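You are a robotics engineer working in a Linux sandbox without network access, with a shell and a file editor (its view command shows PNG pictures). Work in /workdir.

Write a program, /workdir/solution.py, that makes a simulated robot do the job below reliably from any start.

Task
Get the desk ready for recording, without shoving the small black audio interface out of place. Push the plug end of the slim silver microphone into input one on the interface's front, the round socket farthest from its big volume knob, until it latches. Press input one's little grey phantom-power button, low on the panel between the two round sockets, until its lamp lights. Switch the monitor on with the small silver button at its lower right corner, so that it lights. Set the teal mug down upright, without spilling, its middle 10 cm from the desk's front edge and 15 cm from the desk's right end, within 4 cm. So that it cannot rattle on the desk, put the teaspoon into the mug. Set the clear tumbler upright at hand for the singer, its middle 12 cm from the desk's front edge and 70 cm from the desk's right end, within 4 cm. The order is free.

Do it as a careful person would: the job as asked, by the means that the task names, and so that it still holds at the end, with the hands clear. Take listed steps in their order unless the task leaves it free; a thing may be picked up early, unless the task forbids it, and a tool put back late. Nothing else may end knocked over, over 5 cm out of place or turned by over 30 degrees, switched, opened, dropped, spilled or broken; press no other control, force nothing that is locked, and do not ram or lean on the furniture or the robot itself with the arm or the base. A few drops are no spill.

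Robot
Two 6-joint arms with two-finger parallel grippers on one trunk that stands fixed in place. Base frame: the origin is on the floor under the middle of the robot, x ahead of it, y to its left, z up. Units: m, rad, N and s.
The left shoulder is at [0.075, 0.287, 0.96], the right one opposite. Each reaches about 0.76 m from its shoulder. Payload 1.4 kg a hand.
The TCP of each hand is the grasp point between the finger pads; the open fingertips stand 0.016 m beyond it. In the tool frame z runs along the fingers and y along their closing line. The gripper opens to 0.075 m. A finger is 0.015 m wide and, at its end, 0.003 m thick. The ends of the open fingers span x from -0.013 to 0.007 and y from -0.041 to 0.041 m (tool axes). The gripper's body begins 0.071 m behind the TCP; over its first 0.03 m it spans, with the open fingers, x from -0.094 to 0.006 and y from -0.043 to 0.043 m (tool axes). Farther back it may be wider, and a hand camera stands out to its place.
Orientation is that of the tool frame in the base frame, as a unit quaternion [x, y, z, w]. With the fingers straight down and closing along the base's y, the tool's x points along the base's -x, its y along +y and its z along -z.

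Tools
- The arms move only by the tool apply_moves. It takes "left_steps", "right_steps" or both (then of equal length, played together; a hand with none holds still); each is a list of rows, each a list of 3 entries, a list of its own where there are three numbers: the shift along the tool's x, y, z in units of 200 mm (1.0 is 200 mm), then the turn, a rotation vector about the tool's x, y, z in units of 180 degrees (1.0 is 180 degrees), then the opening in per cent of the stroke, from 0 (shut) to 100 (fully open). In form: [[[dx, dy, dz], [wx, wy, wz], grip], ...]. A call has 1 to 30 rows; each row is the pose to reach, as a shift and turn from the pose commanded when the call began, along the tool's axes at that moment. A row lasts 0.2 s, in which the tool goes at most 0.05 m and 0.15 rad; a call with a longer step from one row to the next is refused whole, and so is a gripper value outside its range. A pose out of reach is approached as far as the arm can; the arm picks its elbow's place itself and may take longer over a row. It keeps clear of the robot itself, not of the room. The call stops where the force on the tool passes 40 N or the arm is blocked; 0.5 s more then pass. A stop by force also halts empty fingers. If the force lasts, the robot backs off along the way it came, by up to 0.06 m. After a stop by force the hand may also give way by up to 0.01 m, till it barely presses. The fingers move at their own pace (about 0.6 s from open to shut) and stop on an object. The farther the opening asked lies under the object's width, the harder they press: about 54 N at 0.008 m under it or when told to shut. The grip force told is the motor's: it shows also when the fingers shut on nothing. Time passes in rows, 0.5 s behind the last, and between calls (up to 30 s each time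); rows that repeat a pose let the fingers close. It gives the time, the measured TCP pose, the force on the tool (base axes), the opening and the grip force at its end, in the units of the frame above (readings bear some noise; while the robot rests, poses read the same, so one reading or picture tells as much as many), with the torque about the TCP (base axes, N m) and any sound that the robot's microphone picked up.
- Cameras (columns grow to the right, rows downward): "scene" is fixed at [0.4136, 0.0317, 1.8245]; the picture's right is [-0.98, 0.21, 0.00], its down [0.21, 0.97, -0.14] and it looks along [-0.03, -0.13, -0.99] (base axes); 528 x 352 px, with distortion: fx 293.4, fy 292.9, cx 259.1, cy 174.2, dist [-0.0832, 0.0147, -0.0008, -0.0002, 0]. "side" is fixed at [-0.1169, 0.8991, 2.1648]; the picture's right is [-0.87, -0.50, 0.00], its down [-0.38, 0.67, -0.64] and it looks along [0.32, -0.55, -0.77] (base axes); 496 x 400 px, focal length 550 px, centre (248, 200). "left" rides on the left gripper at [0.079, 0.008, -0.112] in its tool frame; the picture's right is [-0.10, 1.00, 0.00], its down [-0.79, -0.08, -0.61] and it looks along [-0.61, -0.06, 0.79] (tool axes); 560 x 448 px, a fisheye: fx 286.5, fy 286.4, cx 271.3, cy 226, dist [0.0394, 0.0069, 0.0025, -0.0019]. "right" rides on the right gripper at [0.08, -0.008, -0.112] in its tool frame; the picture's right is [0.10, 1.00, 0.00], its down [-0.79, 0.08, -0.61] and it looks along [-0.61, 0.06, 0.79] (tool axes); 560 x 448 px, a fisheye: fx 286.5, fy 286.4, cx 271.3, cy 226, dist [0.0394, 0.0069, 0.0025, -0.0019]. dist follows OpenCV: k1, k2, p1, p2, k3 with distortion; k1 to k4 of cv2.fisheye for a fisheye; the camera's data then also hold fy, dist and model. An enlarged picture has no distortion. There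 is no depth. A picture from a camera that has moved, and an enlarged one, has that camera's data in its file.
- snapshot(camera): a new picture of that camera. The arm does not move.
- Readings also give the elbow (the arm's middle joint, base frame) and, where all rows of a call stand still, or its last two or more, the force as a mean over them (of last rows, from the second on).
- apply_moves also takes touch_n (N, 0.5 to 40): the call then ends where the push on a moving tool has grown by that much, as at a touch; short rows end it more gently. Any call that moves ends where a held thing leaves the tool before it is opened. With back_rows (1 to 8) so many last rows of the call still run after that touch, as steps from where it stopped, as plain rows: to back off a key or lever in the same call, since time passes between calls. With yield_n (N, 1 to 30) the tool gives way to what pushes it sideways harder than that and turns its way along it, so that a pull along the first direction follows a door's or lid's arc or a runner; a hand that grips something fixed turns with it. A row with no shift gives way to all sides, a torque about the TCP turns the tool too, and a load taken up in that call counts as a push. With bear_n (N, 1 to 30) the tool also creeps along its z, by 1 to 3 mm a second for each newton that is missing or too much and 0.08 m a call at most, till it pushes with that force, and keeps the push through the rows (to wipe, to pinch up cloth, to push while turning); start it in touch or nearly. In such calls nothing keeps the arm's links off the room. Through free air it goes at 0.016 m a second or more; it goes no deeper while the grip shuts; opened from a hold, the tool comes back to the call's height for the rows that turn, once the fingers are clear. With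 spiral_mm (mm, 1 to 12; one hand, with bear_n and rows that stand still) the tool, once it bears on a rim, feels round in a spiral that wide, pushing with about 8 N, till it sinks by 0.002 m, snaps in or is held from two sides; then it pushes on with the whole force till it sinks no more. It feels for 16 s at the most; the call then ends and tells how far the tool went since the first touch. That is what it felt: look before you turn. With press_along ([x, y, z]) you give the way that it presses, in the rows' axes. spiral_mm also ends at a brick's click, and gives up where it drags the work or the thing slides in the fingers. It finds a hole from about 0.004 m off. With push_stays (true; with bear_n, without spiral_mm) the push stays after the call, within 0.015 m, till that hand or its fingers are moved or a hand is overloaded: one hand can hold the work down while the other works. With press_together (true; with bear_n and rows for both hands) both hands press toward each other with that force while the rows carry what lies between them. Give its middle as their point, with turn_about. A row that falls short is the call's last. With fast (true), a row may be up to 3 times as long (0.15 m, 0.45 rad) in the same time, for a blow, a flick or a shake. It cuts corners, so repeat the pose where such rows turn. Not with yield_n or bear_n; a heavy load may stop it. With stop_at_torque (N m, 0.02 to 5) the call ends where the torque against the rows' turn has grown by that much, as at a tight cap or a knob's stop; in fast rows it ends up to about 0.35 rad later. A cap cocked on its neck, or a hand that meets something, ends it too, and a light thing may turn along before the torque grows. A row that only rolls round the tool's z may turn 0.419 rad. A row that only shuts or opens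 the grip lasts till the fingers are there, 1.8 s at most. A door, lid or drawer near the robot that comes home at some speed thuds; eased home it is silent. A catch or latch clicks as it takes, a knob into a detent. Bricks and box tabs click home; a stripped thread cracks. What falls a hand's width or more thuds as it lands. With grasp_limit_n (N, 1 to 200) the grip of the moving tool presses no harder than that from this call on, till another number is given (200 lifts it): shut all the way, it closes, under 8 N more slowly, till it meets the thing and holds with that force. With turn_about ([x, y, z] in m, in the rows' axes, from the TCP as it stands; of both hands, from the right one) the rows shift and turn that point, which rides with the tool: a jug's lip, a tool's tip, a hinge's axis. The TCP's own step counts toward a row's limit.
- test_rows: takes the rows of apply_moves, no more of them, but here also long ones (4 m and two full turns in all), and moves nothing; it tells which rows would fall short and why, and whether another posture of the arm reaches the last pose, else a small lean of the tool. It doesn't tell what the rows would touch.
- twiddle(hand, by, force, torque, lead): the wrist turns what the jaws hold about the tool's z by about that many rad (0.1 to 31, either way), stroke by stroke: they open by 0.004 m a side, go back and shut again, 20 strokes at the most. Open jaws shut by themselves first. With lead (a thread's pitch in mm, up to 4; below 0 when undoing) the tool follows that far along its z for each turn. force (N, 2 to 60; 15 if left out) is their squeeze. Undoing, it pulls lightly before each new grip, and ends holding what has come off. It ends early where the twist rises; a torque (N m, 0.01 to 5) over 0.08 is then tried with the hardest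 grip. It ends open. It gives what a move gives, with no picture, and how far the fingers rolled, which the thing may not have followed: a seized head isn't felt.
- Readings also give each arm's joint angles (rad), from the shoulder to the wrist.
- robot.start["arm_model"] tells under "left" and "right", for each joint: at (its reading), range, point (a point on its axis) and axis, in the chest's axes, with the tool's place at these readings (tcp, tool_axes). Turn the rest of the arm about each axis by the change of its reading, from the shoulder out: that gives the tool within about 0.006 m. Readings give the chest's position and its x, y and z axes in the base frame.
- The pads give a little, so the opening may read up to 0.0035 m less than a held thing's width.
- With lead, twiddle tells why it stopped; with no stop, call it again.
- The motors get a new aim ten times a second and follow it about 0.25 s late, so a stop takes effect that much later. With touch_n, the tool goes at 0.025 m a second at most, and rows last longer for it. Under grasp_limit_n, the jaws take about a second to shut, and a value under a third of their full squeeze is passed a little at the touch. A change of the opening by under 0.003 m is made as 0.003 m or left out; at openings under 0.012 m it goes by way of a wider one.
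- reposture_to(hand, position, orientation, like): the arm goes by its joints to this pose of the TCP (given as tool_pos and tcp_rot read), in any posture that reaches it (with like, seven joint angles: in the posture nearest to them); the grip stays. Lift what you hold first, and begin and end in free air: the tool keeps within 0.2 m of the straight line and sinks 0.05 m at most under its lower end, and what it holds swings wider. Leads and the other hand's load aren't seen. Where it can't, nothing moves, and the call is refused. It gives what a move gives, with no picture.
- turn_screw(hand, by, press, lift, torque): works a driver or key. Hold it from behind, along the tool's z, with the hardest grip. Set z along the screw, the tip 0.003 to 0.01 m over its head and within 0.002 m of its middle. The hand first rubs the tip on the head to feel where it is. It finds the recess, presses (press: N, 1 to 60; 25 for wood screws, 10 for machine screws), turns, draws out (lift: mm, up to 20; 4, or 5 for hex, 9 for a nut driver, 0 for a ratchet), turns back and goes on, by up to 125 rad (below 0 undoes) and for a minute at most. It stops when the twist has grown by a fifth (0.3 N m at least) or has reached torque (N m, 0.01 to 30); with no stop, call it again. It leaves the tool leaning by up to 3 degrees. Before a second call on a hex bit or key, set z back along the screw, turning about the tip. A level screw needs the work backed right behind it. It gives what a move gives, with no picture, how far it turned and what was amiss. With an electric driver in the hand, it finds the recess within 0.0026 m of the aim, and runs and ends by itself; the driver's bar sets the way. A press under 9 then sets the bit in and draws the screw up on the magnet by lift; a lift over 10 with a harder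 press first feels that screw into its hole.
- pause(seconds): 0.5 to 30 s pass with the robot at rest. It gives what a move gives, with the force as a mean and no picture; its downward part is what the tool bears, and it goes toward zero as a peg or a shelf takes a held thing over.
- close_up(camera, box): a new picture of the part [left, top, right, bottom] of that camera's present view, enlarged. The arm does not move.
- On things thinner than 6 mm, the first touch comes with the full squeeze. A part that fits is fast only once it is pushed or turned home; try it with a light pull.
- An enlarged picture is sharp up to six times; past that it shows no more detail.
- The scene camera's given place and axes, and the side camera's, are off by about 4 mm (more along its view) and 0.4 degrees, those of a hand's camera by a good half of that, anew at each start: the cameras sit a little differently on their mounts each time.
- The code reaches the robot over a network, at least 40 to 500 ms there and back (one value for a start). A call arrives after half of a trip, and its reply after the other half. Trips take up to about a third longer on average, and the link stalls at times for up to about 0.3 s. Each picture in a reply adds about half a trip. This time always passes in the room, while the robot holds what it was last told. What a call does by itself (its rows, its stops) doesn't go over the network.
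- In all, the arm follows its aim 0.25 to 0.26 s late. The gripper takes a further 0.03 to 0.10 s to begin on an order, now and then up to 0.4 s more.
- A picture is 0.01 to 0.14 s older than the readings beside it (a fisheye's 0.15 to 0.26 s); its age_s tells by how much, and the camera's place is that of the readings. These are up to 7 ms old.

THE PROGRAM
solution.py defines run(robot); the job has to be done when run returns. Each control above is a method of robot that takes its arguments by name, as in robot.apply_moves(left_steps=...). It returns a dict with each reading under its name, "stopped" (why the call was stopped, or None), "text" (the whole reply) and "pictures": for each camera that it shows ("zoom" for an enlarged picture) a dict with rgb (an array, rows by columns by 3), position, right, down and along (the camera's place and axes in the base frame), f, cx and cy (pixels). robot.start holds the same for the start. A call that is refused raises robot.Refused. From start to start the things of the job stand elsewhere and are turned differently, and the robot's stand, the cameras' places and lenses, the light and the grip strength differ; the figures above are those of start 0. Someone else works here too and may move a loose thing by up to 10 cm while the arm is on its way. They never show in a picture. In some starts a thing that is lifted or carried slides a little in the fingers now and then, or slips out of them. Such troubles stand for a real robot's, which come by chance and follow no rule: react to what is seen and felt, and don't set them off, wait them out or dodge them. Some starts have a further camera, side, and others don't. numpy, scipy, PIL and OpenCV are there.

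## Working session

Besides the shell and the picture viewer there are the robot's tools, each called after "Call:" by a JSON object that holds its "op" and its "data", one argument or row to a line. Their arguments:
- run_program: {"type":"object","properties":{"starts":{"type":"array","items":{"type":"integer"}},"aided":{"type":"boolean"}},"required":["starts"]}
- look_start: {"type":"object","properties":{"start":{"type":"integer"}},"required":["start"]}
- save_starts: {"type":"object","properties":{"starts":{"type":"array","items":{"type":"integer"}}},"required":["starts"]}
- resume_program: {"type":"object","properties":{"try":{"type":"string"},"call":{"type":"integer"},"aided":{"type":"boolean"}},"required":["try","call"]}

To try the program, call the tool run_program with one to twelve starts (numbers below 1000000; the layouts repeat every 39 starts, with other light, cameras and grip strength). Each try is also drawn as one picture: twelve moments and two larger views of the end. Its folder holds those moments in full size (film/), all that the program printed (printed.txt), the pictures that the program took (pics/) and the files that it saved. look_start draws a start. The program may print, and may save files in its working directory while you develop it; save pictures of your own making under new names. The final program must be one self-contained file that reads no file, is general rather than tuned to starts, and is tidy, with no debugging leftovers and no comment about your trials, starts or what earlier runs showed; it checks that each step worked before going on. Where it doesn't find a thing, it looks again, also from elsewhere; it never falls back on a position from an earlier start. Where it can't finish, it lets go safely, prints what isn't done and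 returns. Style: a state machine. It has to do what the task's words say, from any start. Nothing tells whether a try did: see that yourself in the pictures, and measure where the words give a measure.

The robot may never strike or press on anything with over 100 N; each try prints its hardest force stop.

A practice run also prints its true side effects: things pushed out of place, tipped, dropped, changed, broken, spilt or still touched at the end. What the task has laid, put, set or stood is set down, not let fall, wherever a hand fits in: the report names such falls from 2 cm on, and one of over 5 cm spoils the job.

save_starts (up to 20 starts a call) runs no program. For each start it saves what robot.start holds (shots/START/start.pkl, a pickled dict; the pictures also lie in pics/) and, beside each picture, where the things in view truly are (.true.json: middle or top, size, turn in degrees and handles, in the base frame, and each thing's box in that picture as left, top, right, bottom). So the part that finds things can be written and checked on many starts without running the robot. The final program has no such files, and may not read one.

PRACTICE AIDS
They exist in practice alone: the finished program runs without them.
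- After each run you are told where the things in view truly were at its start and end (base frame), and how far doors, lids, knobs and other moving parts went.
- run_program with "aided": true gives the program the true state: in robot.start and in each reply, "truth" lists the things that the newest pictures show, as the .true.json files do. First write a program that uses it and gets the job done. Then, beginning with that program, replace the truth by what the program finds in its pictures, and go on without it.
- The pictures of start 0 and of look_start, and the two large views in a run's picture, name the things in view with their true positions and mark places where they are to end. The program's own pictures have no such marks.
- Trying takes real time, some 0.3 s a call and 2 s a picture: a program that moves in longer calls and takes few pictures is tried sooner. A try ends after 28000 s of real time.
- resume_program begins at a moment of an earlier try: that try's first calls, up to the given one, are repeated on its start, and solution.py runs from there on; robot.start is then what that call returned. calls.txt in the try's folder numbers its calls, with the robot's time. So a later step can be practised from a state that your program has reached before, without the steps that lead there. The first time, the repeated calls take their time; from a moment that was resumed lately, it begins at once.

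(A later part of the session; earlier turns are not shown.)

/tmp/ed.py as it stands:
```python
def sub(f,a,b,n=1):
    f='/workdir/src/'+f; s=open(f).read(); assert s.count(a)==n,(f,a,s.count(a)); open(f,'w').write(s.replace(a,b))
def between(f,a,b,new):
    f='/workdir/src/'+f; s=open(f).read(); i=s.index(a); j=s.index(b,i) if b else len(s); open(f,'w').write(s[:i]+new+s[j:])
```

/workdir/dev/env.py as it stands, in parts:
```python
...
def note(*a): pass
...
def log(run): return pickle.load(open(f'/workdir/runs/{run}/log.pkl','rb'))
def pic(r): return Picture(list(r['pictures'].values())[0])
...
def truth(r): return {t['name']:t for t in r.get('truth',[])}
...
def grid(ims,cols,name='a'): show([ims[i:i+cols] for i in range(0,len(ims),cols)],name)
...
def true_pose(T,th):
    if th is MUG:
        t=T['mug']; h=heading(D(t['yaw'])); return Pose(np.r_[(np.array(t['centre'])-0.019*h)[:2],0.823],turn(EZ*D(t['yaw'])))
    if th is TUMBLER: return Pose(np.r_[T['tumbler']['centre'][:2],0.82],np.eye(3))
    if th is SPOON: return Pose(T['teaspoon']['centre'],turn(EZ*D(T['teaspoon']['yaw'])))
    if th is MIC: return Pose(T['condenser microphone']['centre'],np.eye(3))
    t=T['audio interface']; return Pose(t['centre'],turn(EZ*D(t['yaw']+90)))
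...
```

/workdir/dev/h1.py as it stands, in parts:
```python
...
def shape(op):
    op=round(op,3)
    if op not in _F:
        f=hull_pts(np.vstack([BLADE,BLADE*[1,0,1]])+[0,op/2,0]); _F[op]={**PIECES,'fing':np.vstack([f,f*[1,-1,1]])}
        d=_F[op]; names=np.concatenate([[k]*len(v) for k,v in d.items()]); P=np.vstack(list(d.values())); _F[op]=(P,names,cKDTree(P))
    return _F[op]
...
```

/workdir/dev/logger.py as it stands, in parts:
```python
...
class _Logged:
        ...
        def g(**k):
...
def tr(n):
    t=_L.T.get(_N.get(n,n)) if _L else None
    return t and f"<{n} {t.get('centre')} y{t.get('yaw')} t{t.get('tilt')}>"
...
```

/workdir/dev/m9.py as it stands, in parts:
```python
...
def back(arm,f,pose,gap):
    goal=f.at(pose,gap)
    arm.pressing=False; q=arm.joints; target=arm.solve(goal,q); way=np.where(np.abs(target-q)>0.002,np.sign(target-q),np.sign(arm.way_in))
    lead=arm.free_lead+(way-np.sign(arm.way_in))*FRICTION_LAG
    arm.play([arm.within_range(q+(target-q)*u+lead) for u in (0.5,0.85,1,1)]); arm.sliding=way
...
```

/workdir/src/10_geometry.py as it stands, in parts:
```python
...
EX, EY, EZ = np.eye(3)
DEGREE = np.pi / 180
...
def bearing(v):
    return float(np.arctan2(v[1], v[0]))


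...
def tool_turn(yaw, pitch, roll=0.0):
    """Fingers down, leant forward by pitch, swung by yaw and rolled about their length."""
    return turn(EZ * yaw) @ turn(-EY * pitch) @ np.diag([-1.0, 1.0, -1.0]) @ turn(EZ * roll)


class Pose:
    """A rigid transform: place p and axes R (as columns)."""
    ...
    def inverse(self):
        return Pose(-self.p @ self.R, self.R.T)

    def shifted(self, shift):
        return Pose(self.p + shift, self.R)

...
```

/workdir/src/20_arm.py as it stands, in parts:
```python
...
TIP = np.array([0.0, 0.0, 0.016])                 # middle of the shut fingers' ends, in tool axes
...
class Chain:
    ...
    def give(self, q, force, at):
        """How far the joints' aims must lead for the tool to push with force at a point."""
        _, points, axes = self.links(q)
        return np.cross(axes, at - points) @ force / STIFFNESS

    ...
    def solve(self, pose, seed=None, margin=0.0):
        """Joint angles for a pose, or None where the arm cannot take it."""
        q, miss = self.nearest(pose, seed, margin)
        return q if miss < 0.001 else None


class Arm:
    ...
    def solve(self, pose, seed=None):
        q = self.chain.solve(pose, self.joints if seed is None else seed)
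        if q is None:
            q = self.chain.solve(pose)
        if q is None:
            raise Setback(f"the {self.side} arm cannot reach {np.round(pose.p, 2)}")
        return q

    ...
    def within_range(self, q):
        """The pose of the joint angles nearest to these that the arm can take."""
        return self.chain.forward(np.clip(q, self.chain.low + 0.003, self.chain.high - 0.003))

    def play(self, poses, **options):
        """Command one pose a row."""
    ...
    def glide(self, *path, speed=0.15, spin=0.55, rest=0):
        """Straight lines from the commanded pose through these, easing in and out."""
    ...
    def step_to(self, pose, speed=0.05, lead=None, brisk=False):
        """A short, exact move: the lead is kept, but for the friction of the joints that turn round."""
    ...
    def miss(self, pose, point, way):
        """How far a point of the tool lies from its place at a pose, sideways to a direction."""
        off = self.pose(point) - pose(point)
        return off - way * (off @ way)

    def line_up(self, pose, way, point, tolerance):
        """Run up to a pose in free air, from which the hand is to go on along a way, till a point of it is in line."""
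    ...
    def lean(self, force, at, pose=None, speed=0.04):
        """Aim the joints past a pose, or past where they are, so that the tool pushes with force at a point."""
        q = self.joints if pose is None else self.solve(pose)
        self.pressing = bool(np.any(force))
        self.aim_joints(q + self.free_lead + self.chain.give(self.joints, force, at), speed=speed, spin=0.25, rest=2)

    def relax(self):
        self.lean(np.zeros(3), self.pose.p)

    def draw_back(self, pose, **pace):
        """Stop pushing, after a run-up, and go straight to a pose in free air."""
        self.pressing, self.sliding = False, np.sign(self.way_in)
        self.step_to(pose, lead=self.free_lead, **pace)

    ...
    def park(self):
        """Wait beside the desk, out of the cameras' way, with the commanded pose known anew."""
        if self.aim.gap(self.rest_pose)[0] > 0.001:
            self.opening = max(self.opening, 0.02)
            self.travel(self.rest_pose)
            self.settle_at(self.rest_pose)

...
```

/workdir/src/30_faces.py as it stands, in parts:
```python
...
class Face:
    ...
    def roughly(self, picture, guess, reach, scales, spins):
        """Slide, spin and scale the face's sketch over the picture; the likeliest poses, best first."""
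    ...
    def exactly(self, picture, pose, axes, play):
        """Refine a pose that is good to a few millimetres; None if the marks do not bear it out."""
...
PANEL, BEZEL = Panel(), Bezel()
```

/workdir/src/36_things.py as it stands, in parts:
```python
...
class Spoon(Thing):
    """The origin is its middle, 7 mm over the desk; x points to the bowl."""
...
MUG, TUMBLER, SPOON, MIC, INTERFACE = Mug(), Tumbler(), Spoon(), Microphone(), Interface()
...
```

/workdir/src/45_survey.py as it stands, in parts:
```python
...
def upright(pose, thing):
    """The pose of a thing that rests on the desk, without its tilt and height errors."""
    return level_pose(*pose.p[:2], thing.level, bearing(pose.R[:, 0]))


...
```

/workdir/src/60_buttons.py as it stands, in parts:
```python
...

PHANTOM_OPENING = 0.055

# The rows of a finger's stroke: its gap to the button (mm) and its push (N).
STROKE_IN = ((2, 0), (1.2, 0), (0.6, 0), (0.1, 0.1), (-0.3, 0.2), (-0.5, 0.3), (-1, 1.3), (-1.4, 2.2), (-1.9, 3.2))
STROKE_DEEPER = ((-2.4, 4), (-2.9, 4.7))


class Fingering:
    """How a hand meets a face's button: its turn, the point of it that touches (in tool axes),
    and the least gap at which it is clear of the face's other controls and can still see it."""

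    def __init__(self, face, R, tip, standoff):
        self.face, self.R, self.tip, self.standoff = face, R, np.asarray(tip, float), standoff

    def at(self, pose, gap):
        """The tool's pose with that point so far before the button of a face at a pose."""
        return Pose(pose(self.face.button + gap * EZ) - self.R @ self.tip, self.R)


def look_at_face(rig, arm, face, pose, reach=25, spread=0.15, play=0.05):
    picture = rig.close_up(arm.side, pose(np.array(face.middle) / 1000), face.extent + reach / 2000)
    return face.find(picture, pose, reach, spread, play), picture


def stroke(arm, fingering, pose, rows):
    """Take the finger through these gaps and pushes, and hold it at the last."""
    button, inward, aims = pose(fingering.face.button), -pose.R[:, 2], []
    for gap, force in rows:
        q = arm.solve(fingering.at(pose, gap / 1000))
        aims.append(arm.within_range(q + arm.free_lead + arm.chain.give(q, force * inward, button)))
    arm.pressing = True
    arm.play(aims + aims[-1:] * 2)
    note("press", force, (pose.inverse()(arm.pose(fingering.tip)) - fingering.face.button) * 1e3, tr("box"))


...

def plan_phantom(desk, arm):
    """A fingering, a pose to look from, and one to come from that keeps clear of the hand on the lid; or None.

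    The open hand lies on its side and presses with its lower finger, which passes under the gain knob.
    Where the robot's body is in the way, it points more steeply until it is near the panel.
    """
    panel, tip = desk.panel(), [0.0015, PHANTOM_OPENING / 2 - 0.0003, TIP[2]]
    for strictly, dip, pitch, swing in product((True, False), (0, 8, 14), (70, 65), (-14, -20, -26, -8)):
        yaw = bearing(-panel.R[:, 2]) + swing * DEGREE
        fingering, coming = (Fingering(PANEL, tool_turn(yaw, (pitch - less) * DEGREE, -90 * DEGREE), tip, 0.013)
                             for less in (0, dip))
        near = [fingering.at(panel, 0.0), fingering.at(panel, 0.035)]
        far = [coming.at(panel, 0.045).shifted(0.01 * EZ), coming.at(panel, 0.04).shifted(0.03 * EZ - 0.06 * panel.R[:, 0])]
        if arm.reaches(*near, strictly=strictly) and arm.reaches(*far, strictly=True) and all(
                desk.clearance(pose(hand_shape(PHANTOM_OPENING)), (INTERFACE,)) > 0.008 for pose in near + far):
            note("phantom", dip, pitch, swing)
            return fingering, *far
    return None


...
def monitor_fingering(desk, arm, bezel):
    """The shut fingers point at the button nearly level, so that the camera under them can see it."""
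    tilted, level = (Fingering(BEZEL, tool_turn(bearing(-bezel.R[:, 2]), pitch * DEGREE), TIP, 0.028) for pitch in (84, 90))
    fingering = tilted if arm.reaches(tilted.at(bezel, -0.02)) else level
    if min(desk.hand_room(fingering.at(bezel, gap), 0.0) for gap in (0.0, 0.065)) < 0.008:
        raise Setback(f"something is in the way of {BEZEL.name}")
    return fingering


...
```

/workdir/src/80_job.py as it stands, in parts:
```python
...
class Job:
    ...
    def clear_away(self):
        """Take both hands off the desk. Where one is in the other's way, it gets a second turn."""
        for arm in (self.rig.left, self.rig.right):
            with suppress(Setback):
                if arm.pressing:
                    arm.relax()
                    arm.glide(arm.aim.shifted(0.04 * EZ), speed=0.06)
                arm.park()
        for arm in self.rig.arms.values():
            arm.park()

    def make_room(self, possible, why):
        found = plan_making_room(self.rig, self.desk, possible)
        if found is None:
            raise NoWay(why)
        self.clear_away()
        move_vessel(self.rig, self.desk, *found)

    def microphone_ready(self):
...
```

```bash
cd /workdir && cat src/45_survey.py src/40_desk.py && cat dev/logger.py dev/main.py dev/env.py
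```

```text
# ---------------------------------------------------------------- looking at the desk

def upright(pose, thing):
    """The pose of a thing that rests on the desk, without its tilt and height errors."""
    return level_pose(*pose.p[:2], thing.level, bearing(pose.R[:, 0]))


def look_at(rig, camera, thing, pose, reach=0.035):
    """A resting thing's pose, from an enlarged picture of the place where it should be."""
    picture = rig.close_up(camera, pose(thing.posts[:, :3]), reach + thing.posts[:, 3].max())
    return thing.find(picture, pose, reach, slack=int(camera in rig.arms))


def look_twice(arm, look, elsewhere=None):
    """What look() finds from where the hand is, or else from elsewhere: by default a little higher and aside."""
    with suppress(OutOfSight):
        return look()
    if elsewhere is None:
        here = arm.pose
        nearby = (here.shifted(rise * EZ + aside * here.R[:, 1]) for rise in (0.025, 0.01) for aside in (0.02, -0.02, 0))
        elsewhere = next((pose for pose in nearby if arm.reaches(pose, strictly=True)), here)
    arm.follow([elsewhere], speed=0.08, rest=2)
    return look()


def look_from_hand(rig, desk, arm, thing):
    """The pose of the thing that a hand has come to take. One that is not as it was seen needs a new plan."""
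    known = desk.places[thing]
    seen = look_twice(arm, lambda: look_at(rig, arm.side, thing, known))
    if len(thing.yaws) > 1 and abs(wrap(bearing(seen.R[:, 0]) - bearing(known.R[:, 0]))) > 0.25:
        raise Setback(f"{thing.name} has been turned")
    desk.offset = np.r_[np.clip((seen.p - known.p)[:2], -0.02, 0.02), 0.0]
    return seen


def realign(rig, desk):
    """Draw all known places, and the scene camera with them, halfway to where a hand last found a thing."""
    shift, desk.offset = desk.offset / 2, np.zeros(3)
    if shift.any():
        rig.scene_error = rig.scene_error + shift
        note("realign", rig.scene_error * 1e3)
        desk.corner = desk.corner.shifted(shift)
        desk.places = {thing: pose.shifted(shift) for thing, pose in desk.places.items()}


def calibrate(rig, arm):
    """Find where the hand's camera sits, by the open fingertips; against another background if need be."""
    for swing in (0.0, 0.25, -0.25, 0.5):
        arm.opening = STROKE
        arm.glide(arm.rest_pose.nudged(np.r_[0, 0, 0, 0, 0, -arm.sign * swing]), rest=3)
        picture = rig.close_up(arm.side, arm.pose([[0.005, -0.04, 0.013], [0.005, 0.04, 0.013]]), 0.016)
        offset = camera_offset(picture, arm.pose, arm.width)
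        note("cal", arm.side, swing, offset)
        if offset is not None:
            arm.mount = arm.mount.shifted(offset)
            break
    arm.glide(arm.rest_pose)


class Overview:
    """What one camera sees of the desk. Its wide pictures are taken only when they are needed."""

    def __init__(self, rig, camera):
        self.rig, self.camera, self.taken = rig, camera, []

    @property
    def pictures(self):
        if not self.taken:
            middle, (depth, width) = WITHIN_REACH
            for y in (-0.65 * width, 0.0, 0.65 * width):
                with suppress(Setback):
                    box = [[dx, y + dy, z] for dx in (-depth, depth) for dy in (-0.23, 0.23) for z in (0, 0.09)]
                    self.taken.append(self.rig.close_up(self.camera, middle(box)))
        return self.taken

    def candidates(self, thing, area, last_seen):
        if last_seen is not None:
            yield last_seen
        tried, slack = [], int(self.camera in self.rig.arms)
        trials = [trial for picture in self.pictures for trial in thing.roughly(picture, area, slack)]
        for _, pose in sorted(trials, key=lambda trial: -trial[0]):
            if all(flat_distance(pose.p, place) > 0.02 for place in tried):
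                tried.append(pose.p)
                yield pose

    def seek(self, thing, area, last_seen):
        for pose in self.candidates(thing, area, last_seen):
            with suppress(Setback):
                return upright(look_at(self.rig, self.camera, thing, pose), thing)
        return None


class HandOverview(Overview):
    """What a raised hand sees. From so far its camera errs by centimetres, so it goes near what it finds."""

    def __init__(self, rig, arm):
        super().__init__(rig, arm.side)
        self.arm, self.lookout = arm, Pose([0.30, arm.sign * 0.2, DESK_HEIGHT + 0.30], tool_turn(0, 30 * DEGREE))

    def seek(self, thing, area, last_seen):
        self.arm.opening = STROKE
        self.arm.travel(self.lookout)
        pose = super().seek(thing, area, last_seen)
        if pose is not None and thing is not INTERFACE:
            with suppress(Setback):
                look_down_on(self.arm, [*pose.p[:2], DESK_HEIGHT + 0.16])
                pose = upright(look_at(self.rig, self.camera, thing, pose, 0.06), thing)
        return pose


def look_down_on(arm, point, swing=0.0):
    """Take the open hand to a point, turned so that its camera shows what lies under it."""
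    poses = (Pose(point, tool_turn(arm.outward(point) + swing, pitch * DEGREE)) for pitch in (15, 0, 30))
    lookout = next((pose for pose in poses if arm.reaches(pose)), None)
    if lookout is None:
        raise Setback(f"the {arm.side} hand cannot get over {np.round(point, 2)}")
    arm.opening = STROKE
    arm.travel(lookout)


def fixed_views(rig):
    return [Overview(rig, camera) for camera in ("scene", "side") if camera in rig.robot.start["pictures"]]


def hand_views(rig):
    for arm in (rig.right, rig.left):
        yield HandOverview(rig, arm)
        arm.park()


def survey(desk, things, views):
    """Find these things anew, and once the desk's corner. Gives what no view shows, which is forgotten."""
    missing = {thing: desk.places.pop(thing, None) for thing in things}
    for view in views:
        for thing, last_seen in list(missing.items()):
            pose = view.seek(thing, desk.front_part(), last_seen)
            note("survey", view.camera, thing, pose)
            if pose is not None:
                desk.places[thing] = pose
                del missing[thing]
            if thing is INTERFACE and desk.corner is None and pose is not None:
                try:
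                    desk.corner = desk_corner(view.pictures, pose([-0.15, 0, 0]))
                    note("corner", view.camera, desk.corner)
                except Setback:
                    missing[INTERFACE] = pose
        if not missing:
            break
    return list(missing)


# ---------------------------------------------------------------- the desk

GOALS = {MUG: (0.10, 0.15), TUMBLER: (0.12, 0.70)}        # from the front edge and the right end
NEAR_ENOUGH = 0.02
WITHIN_REACH = level_pose(0.44, 0.0, 0.0), (0.26, 0.52)   # an area: its middle and half sizes


class Desk:
    """Where the desk's corner and the things on it were last seen."""

    def __init__(self, corner=None, places=()):
        self.corner, self.places = corner, dict(places)
        self.offset = np.zeros(3)                 # from a thing's known place to where a hand has just found it
        self.mic_roll = 0.0                       # how far its slot leans to the right, as a hand last saw it

    def imagined(self, thing, pose):
        """The desk as it would be with a thing at another pose."""
        return Desk(self.corner, {**self.places, thing: pose})

    def place(self, thing):
        if thing not in self.places:
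            raise OutOfSight(thing.name)
        return self.places[thing]

    def front_part(self):
        """The area where loose things can be."""
        if self.corner is None:
            return WITHIN_REACH
        return self.corner @ Pose([0.19, 0.48, 0], np.eye(3)), (0.20, 0.48)

    def panel(self):
        return self.place(INTERFACE) @ INTERFACE.SOCKET

    def goal(self, vessel):
        return self.corner([*GOALS[vessel], vessel.level])

    def at_goal(self, vessel):
        return (self.corner is not None and vessel in self.places
                and flat_distance(self.places[vessel](vessel.middle), self.goal(vessel)) < NEAR_ENOUGH)

    def plugged(self):
        return MIC in self.places and self.places[MIC].p[2] > DESK_HEIGHT + MIC.level + 0.005

    def spoon_in_mug(self):
        return SPOON in self.places and self.places[SPOON].p[2] > DESK_HEIGHT + 0.04

    def margin(self, points):
        """How far the outermost of these points lies inside the desk's edges."""
        return float(self.corner.inverse()(np.atleast_2d(points))[:, :2].min())

    def clearance(self, points, without=(), radii=0.0):
        """The least distance from these points to the things on the desk."""
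        least = 1.0
        for thing, pose in self.places.items():
            if thing not in without:
                offsets = np.atleast_2d(points)[:, None] - pose(thing.posts[:, :3])
                beside = np.hypot(offsets[..., 0], offsets[..., 1]) - thing.posts[:, 3] - np.reshape(radii, (-1, 1))
                over = offsets[..., 2]
                outside = np.hypot(np.maximum(beside, 0), np.maximum(over, 0))
                least = min(least, np.min(outside + np.minimum(np.maximum(beside, over), 0)))
        return float(least)

    def room(self, thing, pose, without=()):
        """The least distance from a thing at a pose to the others."""
        feet = pose(thing.posts[:, :3] * [1, 1, 0] - thing.level * EZ)
        return self.clearance(feet, (thing, *without), thing.posts[:, 3])

    def hand_room(self, pose, opening, without=()):
        """The least distance from a hand to the things, and from its housing to the desk."""
        return min(self.clearance(pose(hand_shape(opening)), without), pose(HOUSING)[:, 2].min() - DESK_HEIGHT - 0.005)


import pickle,inspect,traceback,time as _time
_L=None; _NOTES=[]
class _Logged:
    def __init__(s,robot): s._r=robot; s.start=robot.start; s.Refused=robot.Refused; s.log=[('start',{},robot.start)]; s.T={}; s.T.update(truth(robot.start)); s.t=0
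    def __getattr__(s,name):
        f=getattr(s._r,name)
        def g(**k):
            try: r=f(**k)
            except s.Refused as e: note('REFUSED',name,str(e)[:200]); s.log.append((name,k,{'refused':str(e)})); raise
            st=[fr.function for fr in inspect.stack(0)[1:9]]
            q=dict(r); q['by']=st; s.T.update(truth(r)); s.t=r.get('time',s.t)
            if name not in('close_up','snapshot'): q.pop('pictures',None)
            s.log.append((name,k,q))
            if r.get('heard') or r.get('stopped'): note('  !',r.get('heard',''),r.get('stopped') or '',st[2:6])
            return r
        return g
def truth(r): return {t['name']:t for t in r.get('truth',[])}
np.set_printoptions(precision=3, suppress=True, linewidth=200)
D=np.radians
def true_pose(T,th):
    if th is MUG:
        t=T['mug']; h=heading(D(t['yaw'])); return Pose(np.r_[(np.array(t['centre'])-0.019*h)[:2],0.823],turn(EZ*D(t['yaw'])))
    if th is TUMBLER: return Pose(np.r_[T['tumbler']['centre'][:2],0.82],np.eye(3))
    if th is SPOON: return Pose(T['teaspoon']['centre'],turn(EZ*D(T['teaspoon']['yaw'])))
    if th is MIC: return Pose(T['condenser microphone']['centre'],np.eye(3))
    t=T['audio interface']; return Pose(t['centre'],turn(EZ*D(t['yaw']+90)))
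_N={'mug':'mug','tum':'tumbler','spoon':'teaspoon','mic':'condenser microphone','box':'audio interface'}
def tr(n):
    t=_L.T.get(_N.get(n,n)) if _L else None
    return t and f"<{n} {t.get('centre')} y{t.get('yaw')} t{t.get('tilt')}>"
def _fmt(a):
    if isinstance(a,Picture): return ''
    if isinstance(a,Thing): return a.name[4:]
    if isinstance(a,Pose): return f"{a.p.round(3)}y{np.degrees(bearing(a.R[:,0])):.0f}"
    if isinstance(a,np.ndarray): return str(a.round(1) if np.abs(a).max()>1.5 else a.round(4)).replace('  ',' ')
    if isinstance(a,float): return f"{a:.3g}"
    return str(a)
def note(*a):
    if _L is None: return
    if isinstance(a[0],str) and a[0]=='survey' and a[3] is not None:
        try: Q=true_pose(_L.T,a[2]); a=a+('err',(a[3].p-Q.p)[:2]*1e3,round(np.degrees(wrap(bearing(a[3].R[:,0])-bearing(Q.R[:,0])))))
        except KeyError: pass
    if isinstance(a[0],str) and a[0]=='corner' and 'desk front' in _L.T: X,Y,_=_L.T['desk front']['top']; a=a+('err',(a[2].p[:2]-[X-0.13,Y-0.67])*1e3)
    _NOTES.append(f"#{len(_L.log)-1} t{_L.t:.0f} "+' '.join(map(_fmt,a)))
def run(robot):
    global _L
    _L=_Logged(robot); t0=_time.time()
    try: main(_L)
    except Exception: _NOTES.append(traceback.format_exc()); print(_NOTES[-1][-300:])
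    finally:
        note('end real',_time.time()-t0,'cpu',_time.process_time())
        pickle.dump(_L.log,open('log.pkl','wb')); open('notes.txt','w').write('\n'.join(_NOTES)+'\n')
def begin(robot,things=None):
    rig=Rig(robot); desk=Desk()
    for a in rig.arms.values(): a.settle_at(a.pose)
    for a in rig.arms.values(): a.park(); calibrate(rig,a)
    survey(desk,things or (INTERFACE,MUG,TUMBLER,SPOON,MIC),fixed_views(rig))
    if 'desk front' in robot.T: X,Y,_=robot.T['desk front']['top']; note('corner err',(desk.corner.p[:2]-[X-0.13,Y-0.67])*1e3,desk.corner)
    return rig,desk
def main(robot): Job(robot).run()
import pickle,glob,json,sys,time
def note(*a): pass
for _f in sorted(glob.glob("/workdir/src/[1-8]*.py")): exec(compile(open(_f).read(),_f,"exec"))
np.set_printoptions(precision=4, suppress=True, linewidth=200); D=np.radians
def log(run): return pickle.load(open(f'/workdir/runs/{run}/log.pkl','rb'))
def pic(r): return Picture(list(r['pictures'].values())[0])
def tagged(run,tag): return [pic(r) for n,k,r in log(run) if r.get('tag')==tag]
def truth(r): return {t['name']:t for t in r.get('truth',[])}
def flat(p,pose,a0,a1,b0,b1,s):
    A,B=np.meshgrid(np.arange(a0,a1,1/s),np.arange(b1,b0,-1/s))
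    im=p.sample(p.pixel(pose(np.stack([A,B,0*A],-1)/1e3))).copy()
    return im
def ticks(im,a0,a1,b0,b1,s,step=10):
    im=im.copy()
    for A in range(int(np.ceil(a0/step)*step),int(a1),step): x=int((A-a0)*s); cv2.putText(im,str(A),(x+1,10),0,0.35,(255,255,0)); cv2.line(im,(x,0),(x,14),(255,255,0))
    for B in range(int(np.ceil(b0/step)*step),int(b1),step): y=int((b1-B)*s); cv2.putText(im,str(B),(0,y),0,0.35,(255,255,0)); cv2.line(im,(0,y),(14,y),(255,255,0))
    return im
def show(rows,name='a'):
    rows=[np.hstack([cv2.copyMakeBorder(i,0,max(j.shape[0] for j in r)-i.shape[0],0,0,0) for i in r]) if isinstance(r,list) else r for r in rows]
    W=max(r.shape[1] for r in rows); cv2.imwrite(f'/workdir/view/{name}.png',np.vstack([cv2.copyMakeBorder(r,0,0,0,W-r.shape[1],0) for r in rows])[:,:,::-1])
def grid(ims,cols,name='a'): show([ims[i:i+cols] for i in range(0,len(ims),cols)],name)
def true_panel(T):
    g=T['audio interface']; a=heading(np.radians(g['yaw'])); R=turn(a*np.radians(g['tilt']-90))@np.c_[a,EZ,np.cross(a,EZ)]
    return Pose(np.array(g['centre'])-R@[0.0895,0.0005,-0.0645],R)
def true_bezel(T):
    o=np.array(T['desk front']['top'])-[0.385,0.25,0.728]
    return Pose(o+[0.722,0.135,0.868],turn(-EZ*0.195)@np.c_[-EY,EZ,-EX])
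def overlay(p,pose,edges_of,im=None,k=1):
    im=(p.rgb.copy() if k==1 else cv2.resize(p.rgb,None,fx=k,fy=k,interpolation=cv2.INTER_CUBIC)) if im is None else im
    for line,_,_ in edges_of(pose.inverse()(p.pose.p)):
        for q in p.pixel(pose(line)):
            if np.all(np.abs(q)<5000): cv2.circle(im,tuple(np.round(((q+0.5)*k-0.5)).astype(int)),1,(0,255,0),-1)
    return im
def tool_of(r,side): return Pose(r[side+'_tool_pos'],Rotation.from_quat(r[side+'_tcp_rot']).as_matrix())
def withtool(run,side):
    last=None
    for i,(n,k,r) in enumerate(log(run)):
        if 'left_tool_pos' in r: last=r
        if n in('snapshot','close_up') and k['camera']==side: yield i,r.get('tag'),pic(r),tool_of(last,side),last[side+'_gripper_width']
def true_mic(T):
    return Pose(np.array(T['condenser microphone']['centre'])+[0.08,0,0],np.c_[EZ,EY,-EX])
def layout(s):
    T={}
    for f in sorted(glob.glob(f'/workdir/shots/{s%39}/pics/*.true.json')):
        for t in json.load(open(f))['things']: T.setdefault(t['name'],t)
    return T
S=[3,5,6,10,14,17,24,26,27,30,33,36]
def ortho(ps,z,g):
    P=Pose([0.42,0,z],np.c_[-EY,EX,EZ]); out=None
    for p in ps:
        f,seen=flattened(p,P,560,290,g)
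        out=f*seen[...,None] if out is None else np.where(seen[...,None],f,out)
    return out
def true_pose(T,th):
    if th is MUG:
        t=T['mug']; h=heading(D(t['yaw'])); return Pose(np.r_[(np.array(t['centre'])-0.019*h)[:2],0.823],turn(EZ*D(t['yaw'])))
    if th is TUMBLER: return Pose(np.r_[T['tumbler']['centre'][:2],0.82],np.eye(3))
    if th is SPOON: return Pose(T['teaspoon']['centre'],turn(EZ*D(T['teaspoon']['yaw'])))
    if th is MIC: return Pose(T['condenser microphone']['centre'],np.eye(3))
    t=T['audio interface']; return Pose(t['centre'],turn(EZ*D(t['yaw']+90)))
def P_(run,i):
    n,k,r=log(run)[i]; return Picture(list(r['pictures'].values())[0])
```

```bash
cd /workdir && cat > /tmp/e1.py <<'EOF'
exec(open('/tmp/ed.py').read())
between('60_buttons.py', "# The rows of a finger's stroke", "class Fingering:", "")
EOF
cat /tmp/ed.py; sed -n 1,200p src/34_outlines.py; W=170 tools/n.sh 062_start238 | sed -n 1,90p
```

```text
def sub(f,a,b,n=1):
    f='/workdir/src/'+f; s=open(f).read(); assert s.count(a)==n,(f,a,s.count(a)); open(f,'w').write(s.replace(a,b))
def between(f,a,b,new):
    f='/workdir/src/'+f; s=open(f).read(); i=s.index(a); j=s.index(b,i) if b else len(s); open(f,'w').write(s[:i]+new+s[j:])


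# ---------------------------------------------------------------- things known by their outlines
# An edge is (points, way across it, what changes that way), in the thing's own axes.

ANY = np.zeros(3)
BRIGHTER, WARMER, PALER = np.eye(3)


def tints(rgb):
    """Brightness, orange as against grey, and white as against any colour."""
    rgb = rgb.astype(np.float32)
    total = rgb.sum(-1) + 45
    return np.stack([np.log(total), 4 * (rgb[..., 0] - rgb[..., 2]) / total, np.log(rgb.min(-1) + 15)], -1)


def trace(picture, guess, edges_of, play, reaches):
    """Pull a thing's edges onto those in the picture.

    play holds how far the guess may be off along and about the thing's own axes; reaches (m) how far
    edges are sought in each round. Gives the pose and the share of the edges that lie on the picture's.
    """
    layers = cv2.GaussianBlur(tints(picture.rgb), (0, 0), 0.7)
    pose, share, play = guess, 0.0, np.asarray(play, float)
    for reach in reaches:
        edges = edges_of(pose.inverse()(picture.pose.p))
        points = np.vstack([line for line, _, _ in edges])
        along = np.vstack([unit(np.gradient(line, axis=0)) for line, _, _ in edges])
        across = np.vstack([np.broadcast_to(way, line.shape) for line, way, _ in edges])
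        sense = np.vstack([np.broadcast_to(change, line.shape) for line, _, change in edges])
        pixels = picture.pixel(pose(points))
        tangent = unit(picture.pixel(pose(points + 1e-4 * along)) - pixels)
        normal = tangent[:, ::-1] * [1, -1]
        normal *= np.sign(np.sum(normal * (picture.pixel(pose(points + 1e-4 * across)) - pixels), 1))[:, None]
        per_m = picture.focal[0] / np.median(np.linalg.norm(pose(points) - picture.pose.p, axis=1))
        span = max(int(reach * per_m), 3)
        steps = np.arange(-span - 1, span + 2)
        line = pixels[:, None] + normal[:, None] * steps[:, None]
        profile = sum(picture.sample(line + side * tangent[:, None], layers) for side in (-3, -1.5, 0, 1.5, 3)) / 5
        slope = profile[:, 2:] - profile[:, :-2]
        strength = np.where(sense.any(1)[:, None], np.einsum("nsc,nc->ns", slope, sense), np.linalg.norm(slope, axis=2))
        best = np.argmax(strength * (1 - 0.4 * (steps[1:-1] / span) ** 2), 1).clip(1, 2 * span - 1)
        before, peak, after = (strength[np.arange(len(best)), best + k] for k in (-1, 0, 1))
        offset = best - span + np.clip(0.5 * (before - after) / np.minimum(before - 2 * peak + after, -1e-6), -1, 1)
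        seen = picture.holds(pixels, 2)
        use = seen & (peak > 0.04)
        if use.sum() < 12:
            return guess, 0.0
        found, blur = pixels + normal * offset[:, None], max(0.5, span / 6)

        def placed(change):
            return guess @ Pose(change[:3], turn(change[3:]))

        def misses(scaled):
            off = np.sum((picture.pixel(placed(scaled * play)(points[use])) - found[use]) * normal[use], 1)
            return np.r_[np.sign(off) * np.sqrt(np.log1p((off / blur) ** 2)) / 2, scaled]

        now = guess.inverse() @ pose
        pose = placed(least_squares(misses, np.r_[now.p, turn_of(now.R)] / play, max_nfev=15).x * play)
        off = np.abs(np.sum((picture.pixel(pose(points)) - found) * normal, 1))
        share = np.sum(use & (off < max(1.2, 0.0006 * per_m))) / max(seen.sum(), 0.6 * len(seen))
    return pose, share


def arc(radius, first, last, count):
    """Points of a circle about the z axis, and their outward directions."""
    angles = np.linspace(first, last, count)
    out = np.stack([np.cos(angles), np.sin(angles), 0 * angles], 1)
    return out * radius, out


def flanks(eye, heights, radii):
    """The two lines where a body of revolution about z turns away from the eye."""
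    distance = np.hypot(eye[0], eye[1])
    slope = np.gradient(radii, heights)
    half = np.arccos(np.clip((radii + slope * (eye[2] - heights)) / distance, -1, 1))
    for side in (-1, 1):
        angles = bearing(eye) + side * half
        out = np.stack([np.cos(angles), np.sin(angles), 0 * angles], 1)
        yield out * radii[:, None] + np.outer(heights, EZ), out
#0 t0 == prepare
#14 t20 == look
#18 t20 corner scene [ 0.266 -0.416  0.728]y1 err [11.4 4.3]
#23 t20 == choose
#23 t20 == put_spoon_in_mug
#34 t45 touch [-0.5 -1.5 2.3] [-13.7 -2.8 -6.1]
#38 t49 held teaspoon 0.505 [ 3.1 0.6 -0.1] [2. 0. 3.] 0.007
#39 t50   !  stopped in row 1 (right hand): the held thing left the tool; the commanded pose is now the measured one ['glide', 'travel', 'dip_spoon', 'put_spoon_in_mug']
#39 t50 SETBACK the right arm stopped early: stopped in row 1 (right hand): the held thing left the tool; the commanded pose is now the measured one
#39 t50 == recover
#39 t50 == look
#46 t60 realign [-7.7 -1.5 0. ]
#51 t60 == choose
#51 t60 == put_spoon_in_mug
#57 t74 SETBACK the right hand has run into something
#57 t74 == recover
#57 t74 == look
#61 t81 realign [-13.7  0.8  0. ]
#66 t81 == choose
#66 t81 == put_spoon_in_mug
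#72 t95 SETBACK the right hand has run into something
#72 t95 == recover
#72 t95 == look
#76 t103 realign [-16.  1.9  0. ]
#81 t103 == choose
#81 t103 == put_spoon_in_mug
#87 t117 SETBACK the right hand has run into something
#87 t117 == recover
#87 t117 == look
#91 t125 realign [-17.2  2.5  0. ]
#96 t125 == choose
#96 t125 == put_spoon_in_mug
#102 t139 SETBACK the right hand has run into something
#102 t139 == recover
#102 t139 == look
#106 t146 realign [-17.6  2.3  0. ]
#111 t146 == choose
#111 t146 == put_spoon_in_mug
#117 t160 SETBACK the right hand has run into something
#117 t160 == recover
#117 t160 == look
#121 t167 realign [-17.8  2.7  0. ]
#126 t167 == choose
#126 t167 == put_spoon_in_mug
#132 t181 SETBACK the right hand has run into something
#132 t181 == recover
#132 t181 == look
#136 t189 realign [-18.1  2.7  0. ]
#141 t189 == choose
#141 t189 == put_spoon_in_mug
#147 t204 SETBACK the right hand has run into something
#147 t204 == recover
#147 t204 == look
#151 t211 realign [-18.1  2.7  0. ]
#156 t211 == choose
#156 t211 == set_mug
#163 t226 pinch [-1.194 0.444 0.007] [ 9.8 -9.9 -3.5]
#165 t228 held mug 0.815 [ 1.063 0.802 -0.059] [-0. -2. -0.] 0.0056
#170 t239 held mug 0.815 [ 0.028 -0.026 -0.209] [-0. -0. -0.] 0.0055
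#172 t243 down [-1.8 -0.8 -0. ]
#174 t246 == look
#179 t256 realign [-14.  -2.4  0. ]
#184 t256 == choose
#184 t256 == switch_phantom_on
#184 t256 phantom 0 70 -14
#196 t277 touch [6.1 1.9 7.3]
#196 t277 bear 3 78.4
#197 t278 bear 12.4 78.8
#198 t281 hold [-2.3 8.3 -2.3] <box [0.55, -0.054, 0.763] y-85.0 t90>
#206 t297   line [ 1.7 -3.5 8.6]
#208 t300   line [ 0.1 -1.2 3.4]
#210 t303   line [ 0.1 2. -0.9]
#212 t307   line [ 0.139 0.035 -0.165]
#213 t307 gap [ 0.7 0.7 12.2]
#214 t310   ! click  ['stroke', 'press', 'press_phantom', 'switch_phantom_on']
#214 t310 press 3.2 [-0.  0.8 -2.3] <box [0.55, -0.054, 0.762] y-84.0 t90>
#215 t312 out [-2.8 -0.9 28.7]
#216 t312 pic  <box [0.55, -0.054, 0.762] y-84.0 t90>
#217 t314 == choose
#217 t314 == plug_in
#221 t322 mic [ 10.1 -11.2  4.3] [ 8. -1.8 -0.2]
#225 t331 grip [-2.2 -0.3 0.8] [ 8.2 -2. -0.3]
#228 t333 held microphone 0.882 [-0.524 -0.242 -0.562] [ 2. -1. -0.] 0.0185
#230 t337 plug [-31.2 13.3 32.5] [10. 0. 1.] 0.915 <box [0.55, -0.054, 0.762] y-85.0 t90>
#232 t340 plug [ 4.1 -0.3 23.6] [ 0. 1. -0.] 0.922 <box [0.55, -0.054, 0.762] y-84.0 t90>
#234 t343   line [1.2 0.1 1.7]
#235 t343 plug [0.4 1.3 3.7] [-1. 0. 1.] 0.948 <box [0.55, -0.054, 0.762] y-84.0 t90>
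#237 t347   aim [-0.5 0. ] [-0.5 -1.4 -2.2]
#239 t348 plug [ 0.8 -1.4 -2.6] [ 1. 0. -0.] 0.918 <box [0.55, -0.055, 0.762] y-84.0 t90>
#242 t354   aim [0. 0.2] [-0.38 -0.803 -1.282]
```

```bash
cd /workdir && cat > /tmp/e1.py <<'EOF'
exec(open('/tmp/ed.py').read())
between('60_buttons.py', "PHANTOM_OPENING = 0.055", "def look_at_face", '''PHANTOM_OPENING = 0.055


class Fingering:
    """How a hand meets a face's button.

    tip is the point that touches, in tool axes; standoff the least gap at which the hand is clear of the
    face's other controls and can still see it; force the first push (N); skid how far the finger is aimed
    to the right for each newton, against its drift.
    """

    def __init__(self, face, R, tip, standoff, force, skid=0.0):
        self.face, self.R, self.tip = face, R, np.asarray(tip, float)
        self.standoff, self.force, self.skid = standoff, force, skid

    def at(self, pose, gap):
        """The tool's pose with that point so far before the button of a face at a pose."""
        return Pose(pose(self.face.button + gap * EZ) - self.R @ self.tip, self.R)


''')
between('60_buttons.py', "def stroke(arm", "def plan_phantom", '''def stroke(arm, fingering, pose, forces, gap=0.0):
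    """Push with these forces, a row each, and hold the last; a gap left before the button closes on the way."""
    button, inward, aims = pose(fingering.face.button), -pose.R[:, 2], []
    for force in forces:
        q = arm.solve(fingering.at(pose, gap * (1 - force / forces[-1]) - BUTTON_GIVE * force))
        aim = arm.within_range(q + arm.free_lead + arm.chain.give(q, force * inward, button))
        aims.append(aim.shifted(force * fingering.skid * pose.R[:, 0]))
    arm.pressing = True
    arm.play(aims + aims[-1:] * 2)
    note("press", force, (pose.inverse()(arm.pose(fingering.tip)) - fingering.face.button) * 1e3, tr("box"))


def press(rig, arm, fingering, pose):
    """Line the finger up before a button by sight, press it till it clicks and draw straight back.

    A button that is struck may bounce and switch twice, so the push grows slowly and in small stages.
    """
    face, tip, standoff = fingering.face, fingering.tip, fingering.standoff
    arm.step_to(fingering.at(pose, standoff + 0.012))
    pose = look_at_face(rig, arm, face, pose, 12, 0.07)[0]
    inward = -pose.R[:, 2]
    arm.line_up(fingering.at(pose, standoff), inward, tip, 0.002)
    pose = look_at_face(rig, arm, face, pose, 10, 0.07)[0]
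    note("gap", (pose.inverse()(arm.pose(tip)) - face.button) * 1e3)
    if np.linalg.norm(arm.miss(fingering.at(pose, standoff), tip, inward)) > 0.001:
        arm.line_up(fingering.at(pose, standoff), inward, tip, 0.001)
    try:
        arm.lean(np.zeros(3), arm.pose(tip), fingering.at(pose, 0.001), speed=0.02)
        if "click" not in rig.heard:
            stroke(arm, fingering, pose, np.linspace(0, fingering.force, 9)[1:], 0.001)
        for force in fingering.force + np.arange(0.5, 2.6, 0.5):
            if "click" not in rig.heard:
                stroke(arm, fingering, pose, (force - 0.25, force))
    finally:
        arm.draw_back(fingering.at(pose, standoff + 0.015), brisk=True)
        note("out", (pose.inverse()(arm.pose(tip)) - face.button) * 1e3)


''')
sub('60_buttons.py', "PHANTOM_OPENING = 0.055\n", "PHANTOM_OPENING = 0.055\nBUTTON_GIVE = 0.0004                              # m for each newton\n")
sub('60_buttons.py', """        fingering, coming = (Fingering(PANEL, tool_turn(yaw, (pitch - less) * DEGREE, -90 * DEGREE), tip, 0.013)
                             for less in (0, dip))
""", """        turns = (tool_turn(yaw, (pitch - less) * DEGREE, -90 * DEGREE) for less in (0, dip))
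        fingering, coming = (Fingering(PANEL, R, tip, 0.013, force=1.4, skid=0.0005) for R in turns)
""")
sub('60_buttons.py', """    tilted, level = (Fingering(BEZEL, tool_turn(bearing(-bezel.R[:, 2]), pitch * DEGREE), TIP, 0.028) for pitch in (84, 90))
""", """    turns = (tool_turn(bearing(-bezel.R[:, 2]), pitch * DEGREE) for pitch in (84, 90))
    tilted, level = (Fingering(BEZEL, R, TIP, 0.028, force=2.4) for R in turns)
""")
sub('80_job.py', '''        for arm in (self.rig.left, self.rig.right):
            with suppress(Setback):
                if arm.pressing:
                    arm.relax()
                    arm.glide(arm.aim.shifted(0.04 * EZ), speed=0.06)
                arm.park()
        for arm in self.rig.arms.values():
            arm.park()
''', '''        for arm in self.rig.arms.values():
            with suppress(Setback):
                if arm.pressing:
                    arm.relax()
                    arm.glide(arm.aim.shifted(0.04 * EZ), speed=0.06)
        with suppress(Setback):
            self.rig.left.park()
        for arm in (self.rig.right, self.rig.left):
            arm.park()
''')
EOF
python3 /tmp/e1.py && cat > /tmp/t60.py <<'EOF'
exec(open('/workdir/dev/env.py').read())
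L=log('062_start238')
ims=[]
for i in (54,56,69,71):
    n,k,r=L[i]; p=pic(r); T=truth(r); print(i,n,k,T.get('teaspoon'))
    ims.append(cv2.resize(p.rgb,None,fx=560/p.rgb.shape[1],fy=560/p.rgb.shape[1]))
grid(ims,2)
EOF
python3 /tmp/t60.py
```

```text
54 close_up {'camera': 'right', 'box': [201, 0, 358, 270]} {'name': 'teaspoon', 'centre': [0.295, -0.27, 0.736], 'size': [0.14, 0.029, 0.014], 'yaw': 108.0, 'tilt': 176, 'foot_top_z': [0.725, 0.747], 'handles': [[0.301, -0.288, 0.737]]}
56 close_up {'camera': 'right', 'box': [229, 0, 337, 266]} {'name': 'teaspoon', 'centre': [0.295, -0.27, 0.736], 'size': [0.14, 0.029, 0.014], 'yaw': 108.0, 'tilt': 176, 'foot_top_z': [0.725, 0.747], 'handles': [[0.301, -0.288, 0.737]]}
69 close_up {'camera': 'right', 'box': [204, 0, 361, 270]} {'name': 'teaspoon', 'centre': [0.295, -0.27, 0.736], 'size': [0.14, 0.029, 0.014], 'yaw': 108.0, 'tilt': 176, 'foot_top_z': [0.725, 0.747], 'handles': [[0.301, -0.288, 0.737]]}
71 close_up {'camera': 'right', 'box': [225, 0, 333, 263]} {'name': 'teaspoon', 'centre': [0.295, -0.27, 0.736], 'size': [0.14, 0.029, 0.014], 'yaw': 108.0, 'tilt': 176, 'foot_top_z': [0.725, 0.747], 'handles': [[0.301, -0.288, 0.737]]}
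```

View /workdir/view/a.png

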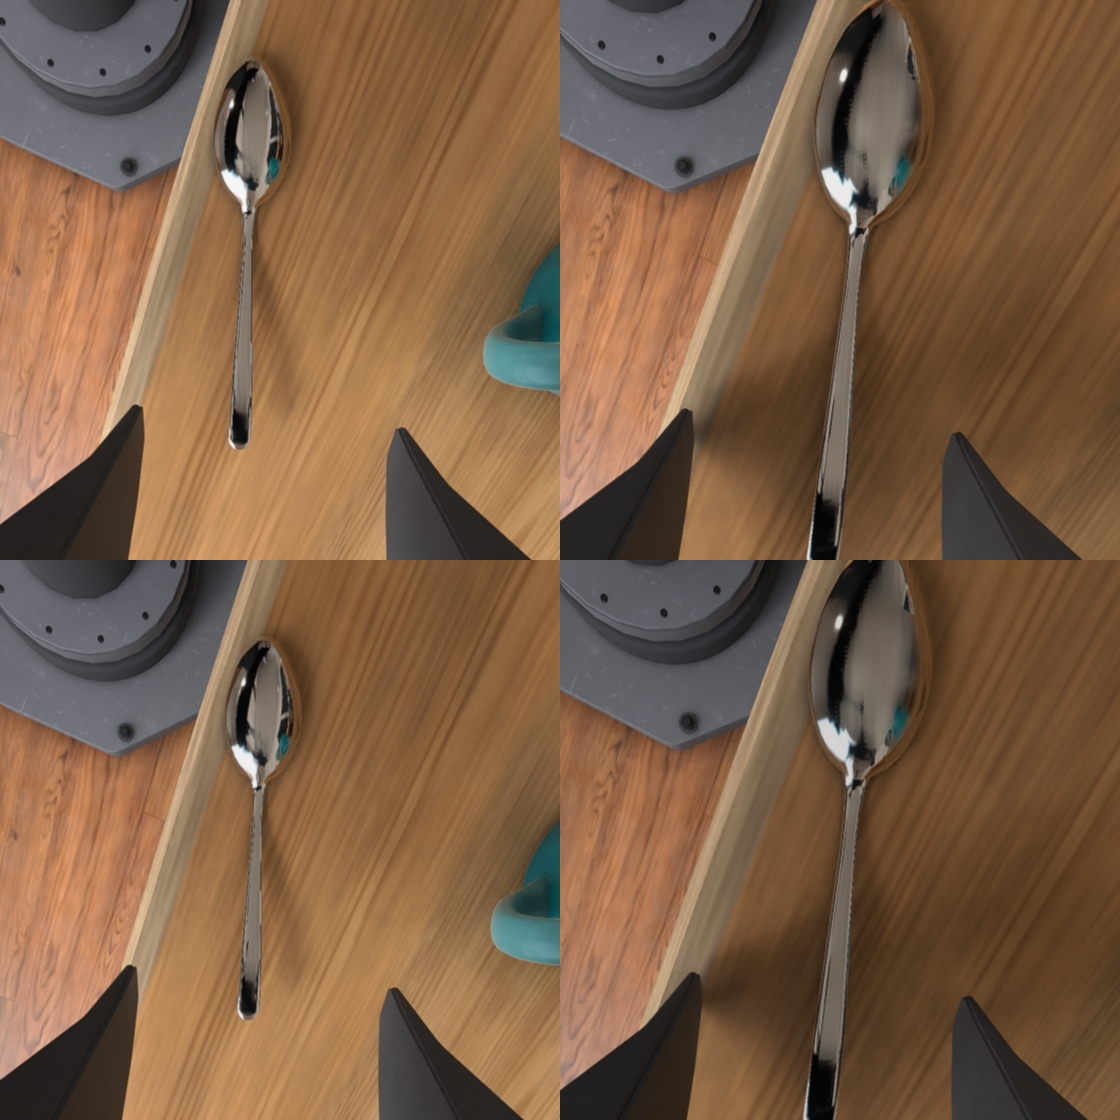

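```bash
cd /workdir && cat > /tmp/t61.py <<'EOF'
exec(open('/workdir/dev/env.py').read())
import sys
class Over(Spoon):
    rolls=(0.0,)
    def __init__(s,shrink,rise):
        L=np.array(Spoon.LENGTHS,float); bowl=L>24
        s.HEIGHTS=1-np.array(Spoon.HEIGHTS)-0.07*L+rise*bowl
        s.WIDTHS=np.maximum(np.array(Spoon.WIDTHS)-shrink*bowl,1)
L=log('062_start238')
idx=[i for i,(n,k,r) in enumerate(L) if n=='close_up' and k['camera']=='right' and 'pick_spoon' in r.get('by',[])]
print(idx)
for i in idx[:8]:
    n,k,r=L[i]; p=pic(r); T=truth(r); g=true_pose(T,SPOON); g=upright(g,SPOON)
    out=[]
    for th in (SPOON,Over(0,0),Over(1,1.5),Over(1.8,2.5),Over(2.5,3)):
        try: th.least_share=0; 
        except: pass
        area=Pose(g.p,np.eye(3)),(0.035,0.035)
        starts=[g]+[q for _,q in th.roughly(p,area,1,0.5)]
        pose,share=max((th.exactly(p,s,1) for s in starts),key=lambda f:f[1])
        out.append(f"{share:.2f} {np.round((pose.p-g.p)*1e3).astype(int)}")
    print(i,T['teaspoon']['tilt'],' | '.join(out))
EOF
python3 /tmp/t61.py
```

```text
[26, 28, 54, 56, 69, 71, 84, 86, 99, 101, 114, 116, 129, 131, 144, 146]
26 0 0.86 [-4  6 -1] | 0.85 [-4  6 -1] | 0.65 [-4  6 -6] | 0.58 [-3  4  3] | 0.63 [ -5   5 -13]
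28 0 0.82 [-2  6 -3] | 0.74 [ -1   9 -14] | 0.82 [-2  7 -6] | 0.76 [-2  5 -1] | 0.65 [-3  2 10]
54 176 0.66 [ -9  10 -35] | 0.65 [ -9  11 -31] | 0.67 [ -8   8 -18] | 0.62 [-7  6 -7] | 0.60 [-6  4  0]
56 176 0.78 [ -3  11 -24] | 0.82 [ -3  11 -21] | 0.82 [ -3   9 -14] | 0.73 [-4  7 -2] | 0.78 [-3  5  1]
69 176 0.68 [ -7  10 -34] | 0.65 [ -8  10 -30] | 0.70 [ -7   8 -19] | 0.65 [ -7   6 -11] | 0.67 [-6  5 -5]
71 176 0.78 [ -3  11 -26] | 0.85 [ -4  11 -19] | 0.83 [ -3   9 -12] | 0.82 [-3  6 -3] | 0.79 [-3  4  1]
84 176 0.70 [ -7  10 -34] | 0.66 [ -8  10 -31] | 0.68 [ -7   8 -19] | 0.66 [ -7   6 -10] | 0.66 [-7  5 -5]
86 176 0.80 [ -3  11 -23] | 0.82 [ -3  11 -20] | 0.80 [ -3   9 -13] | 0.75 [-3  6 -2] | 0.79 [-3  5  2]
```

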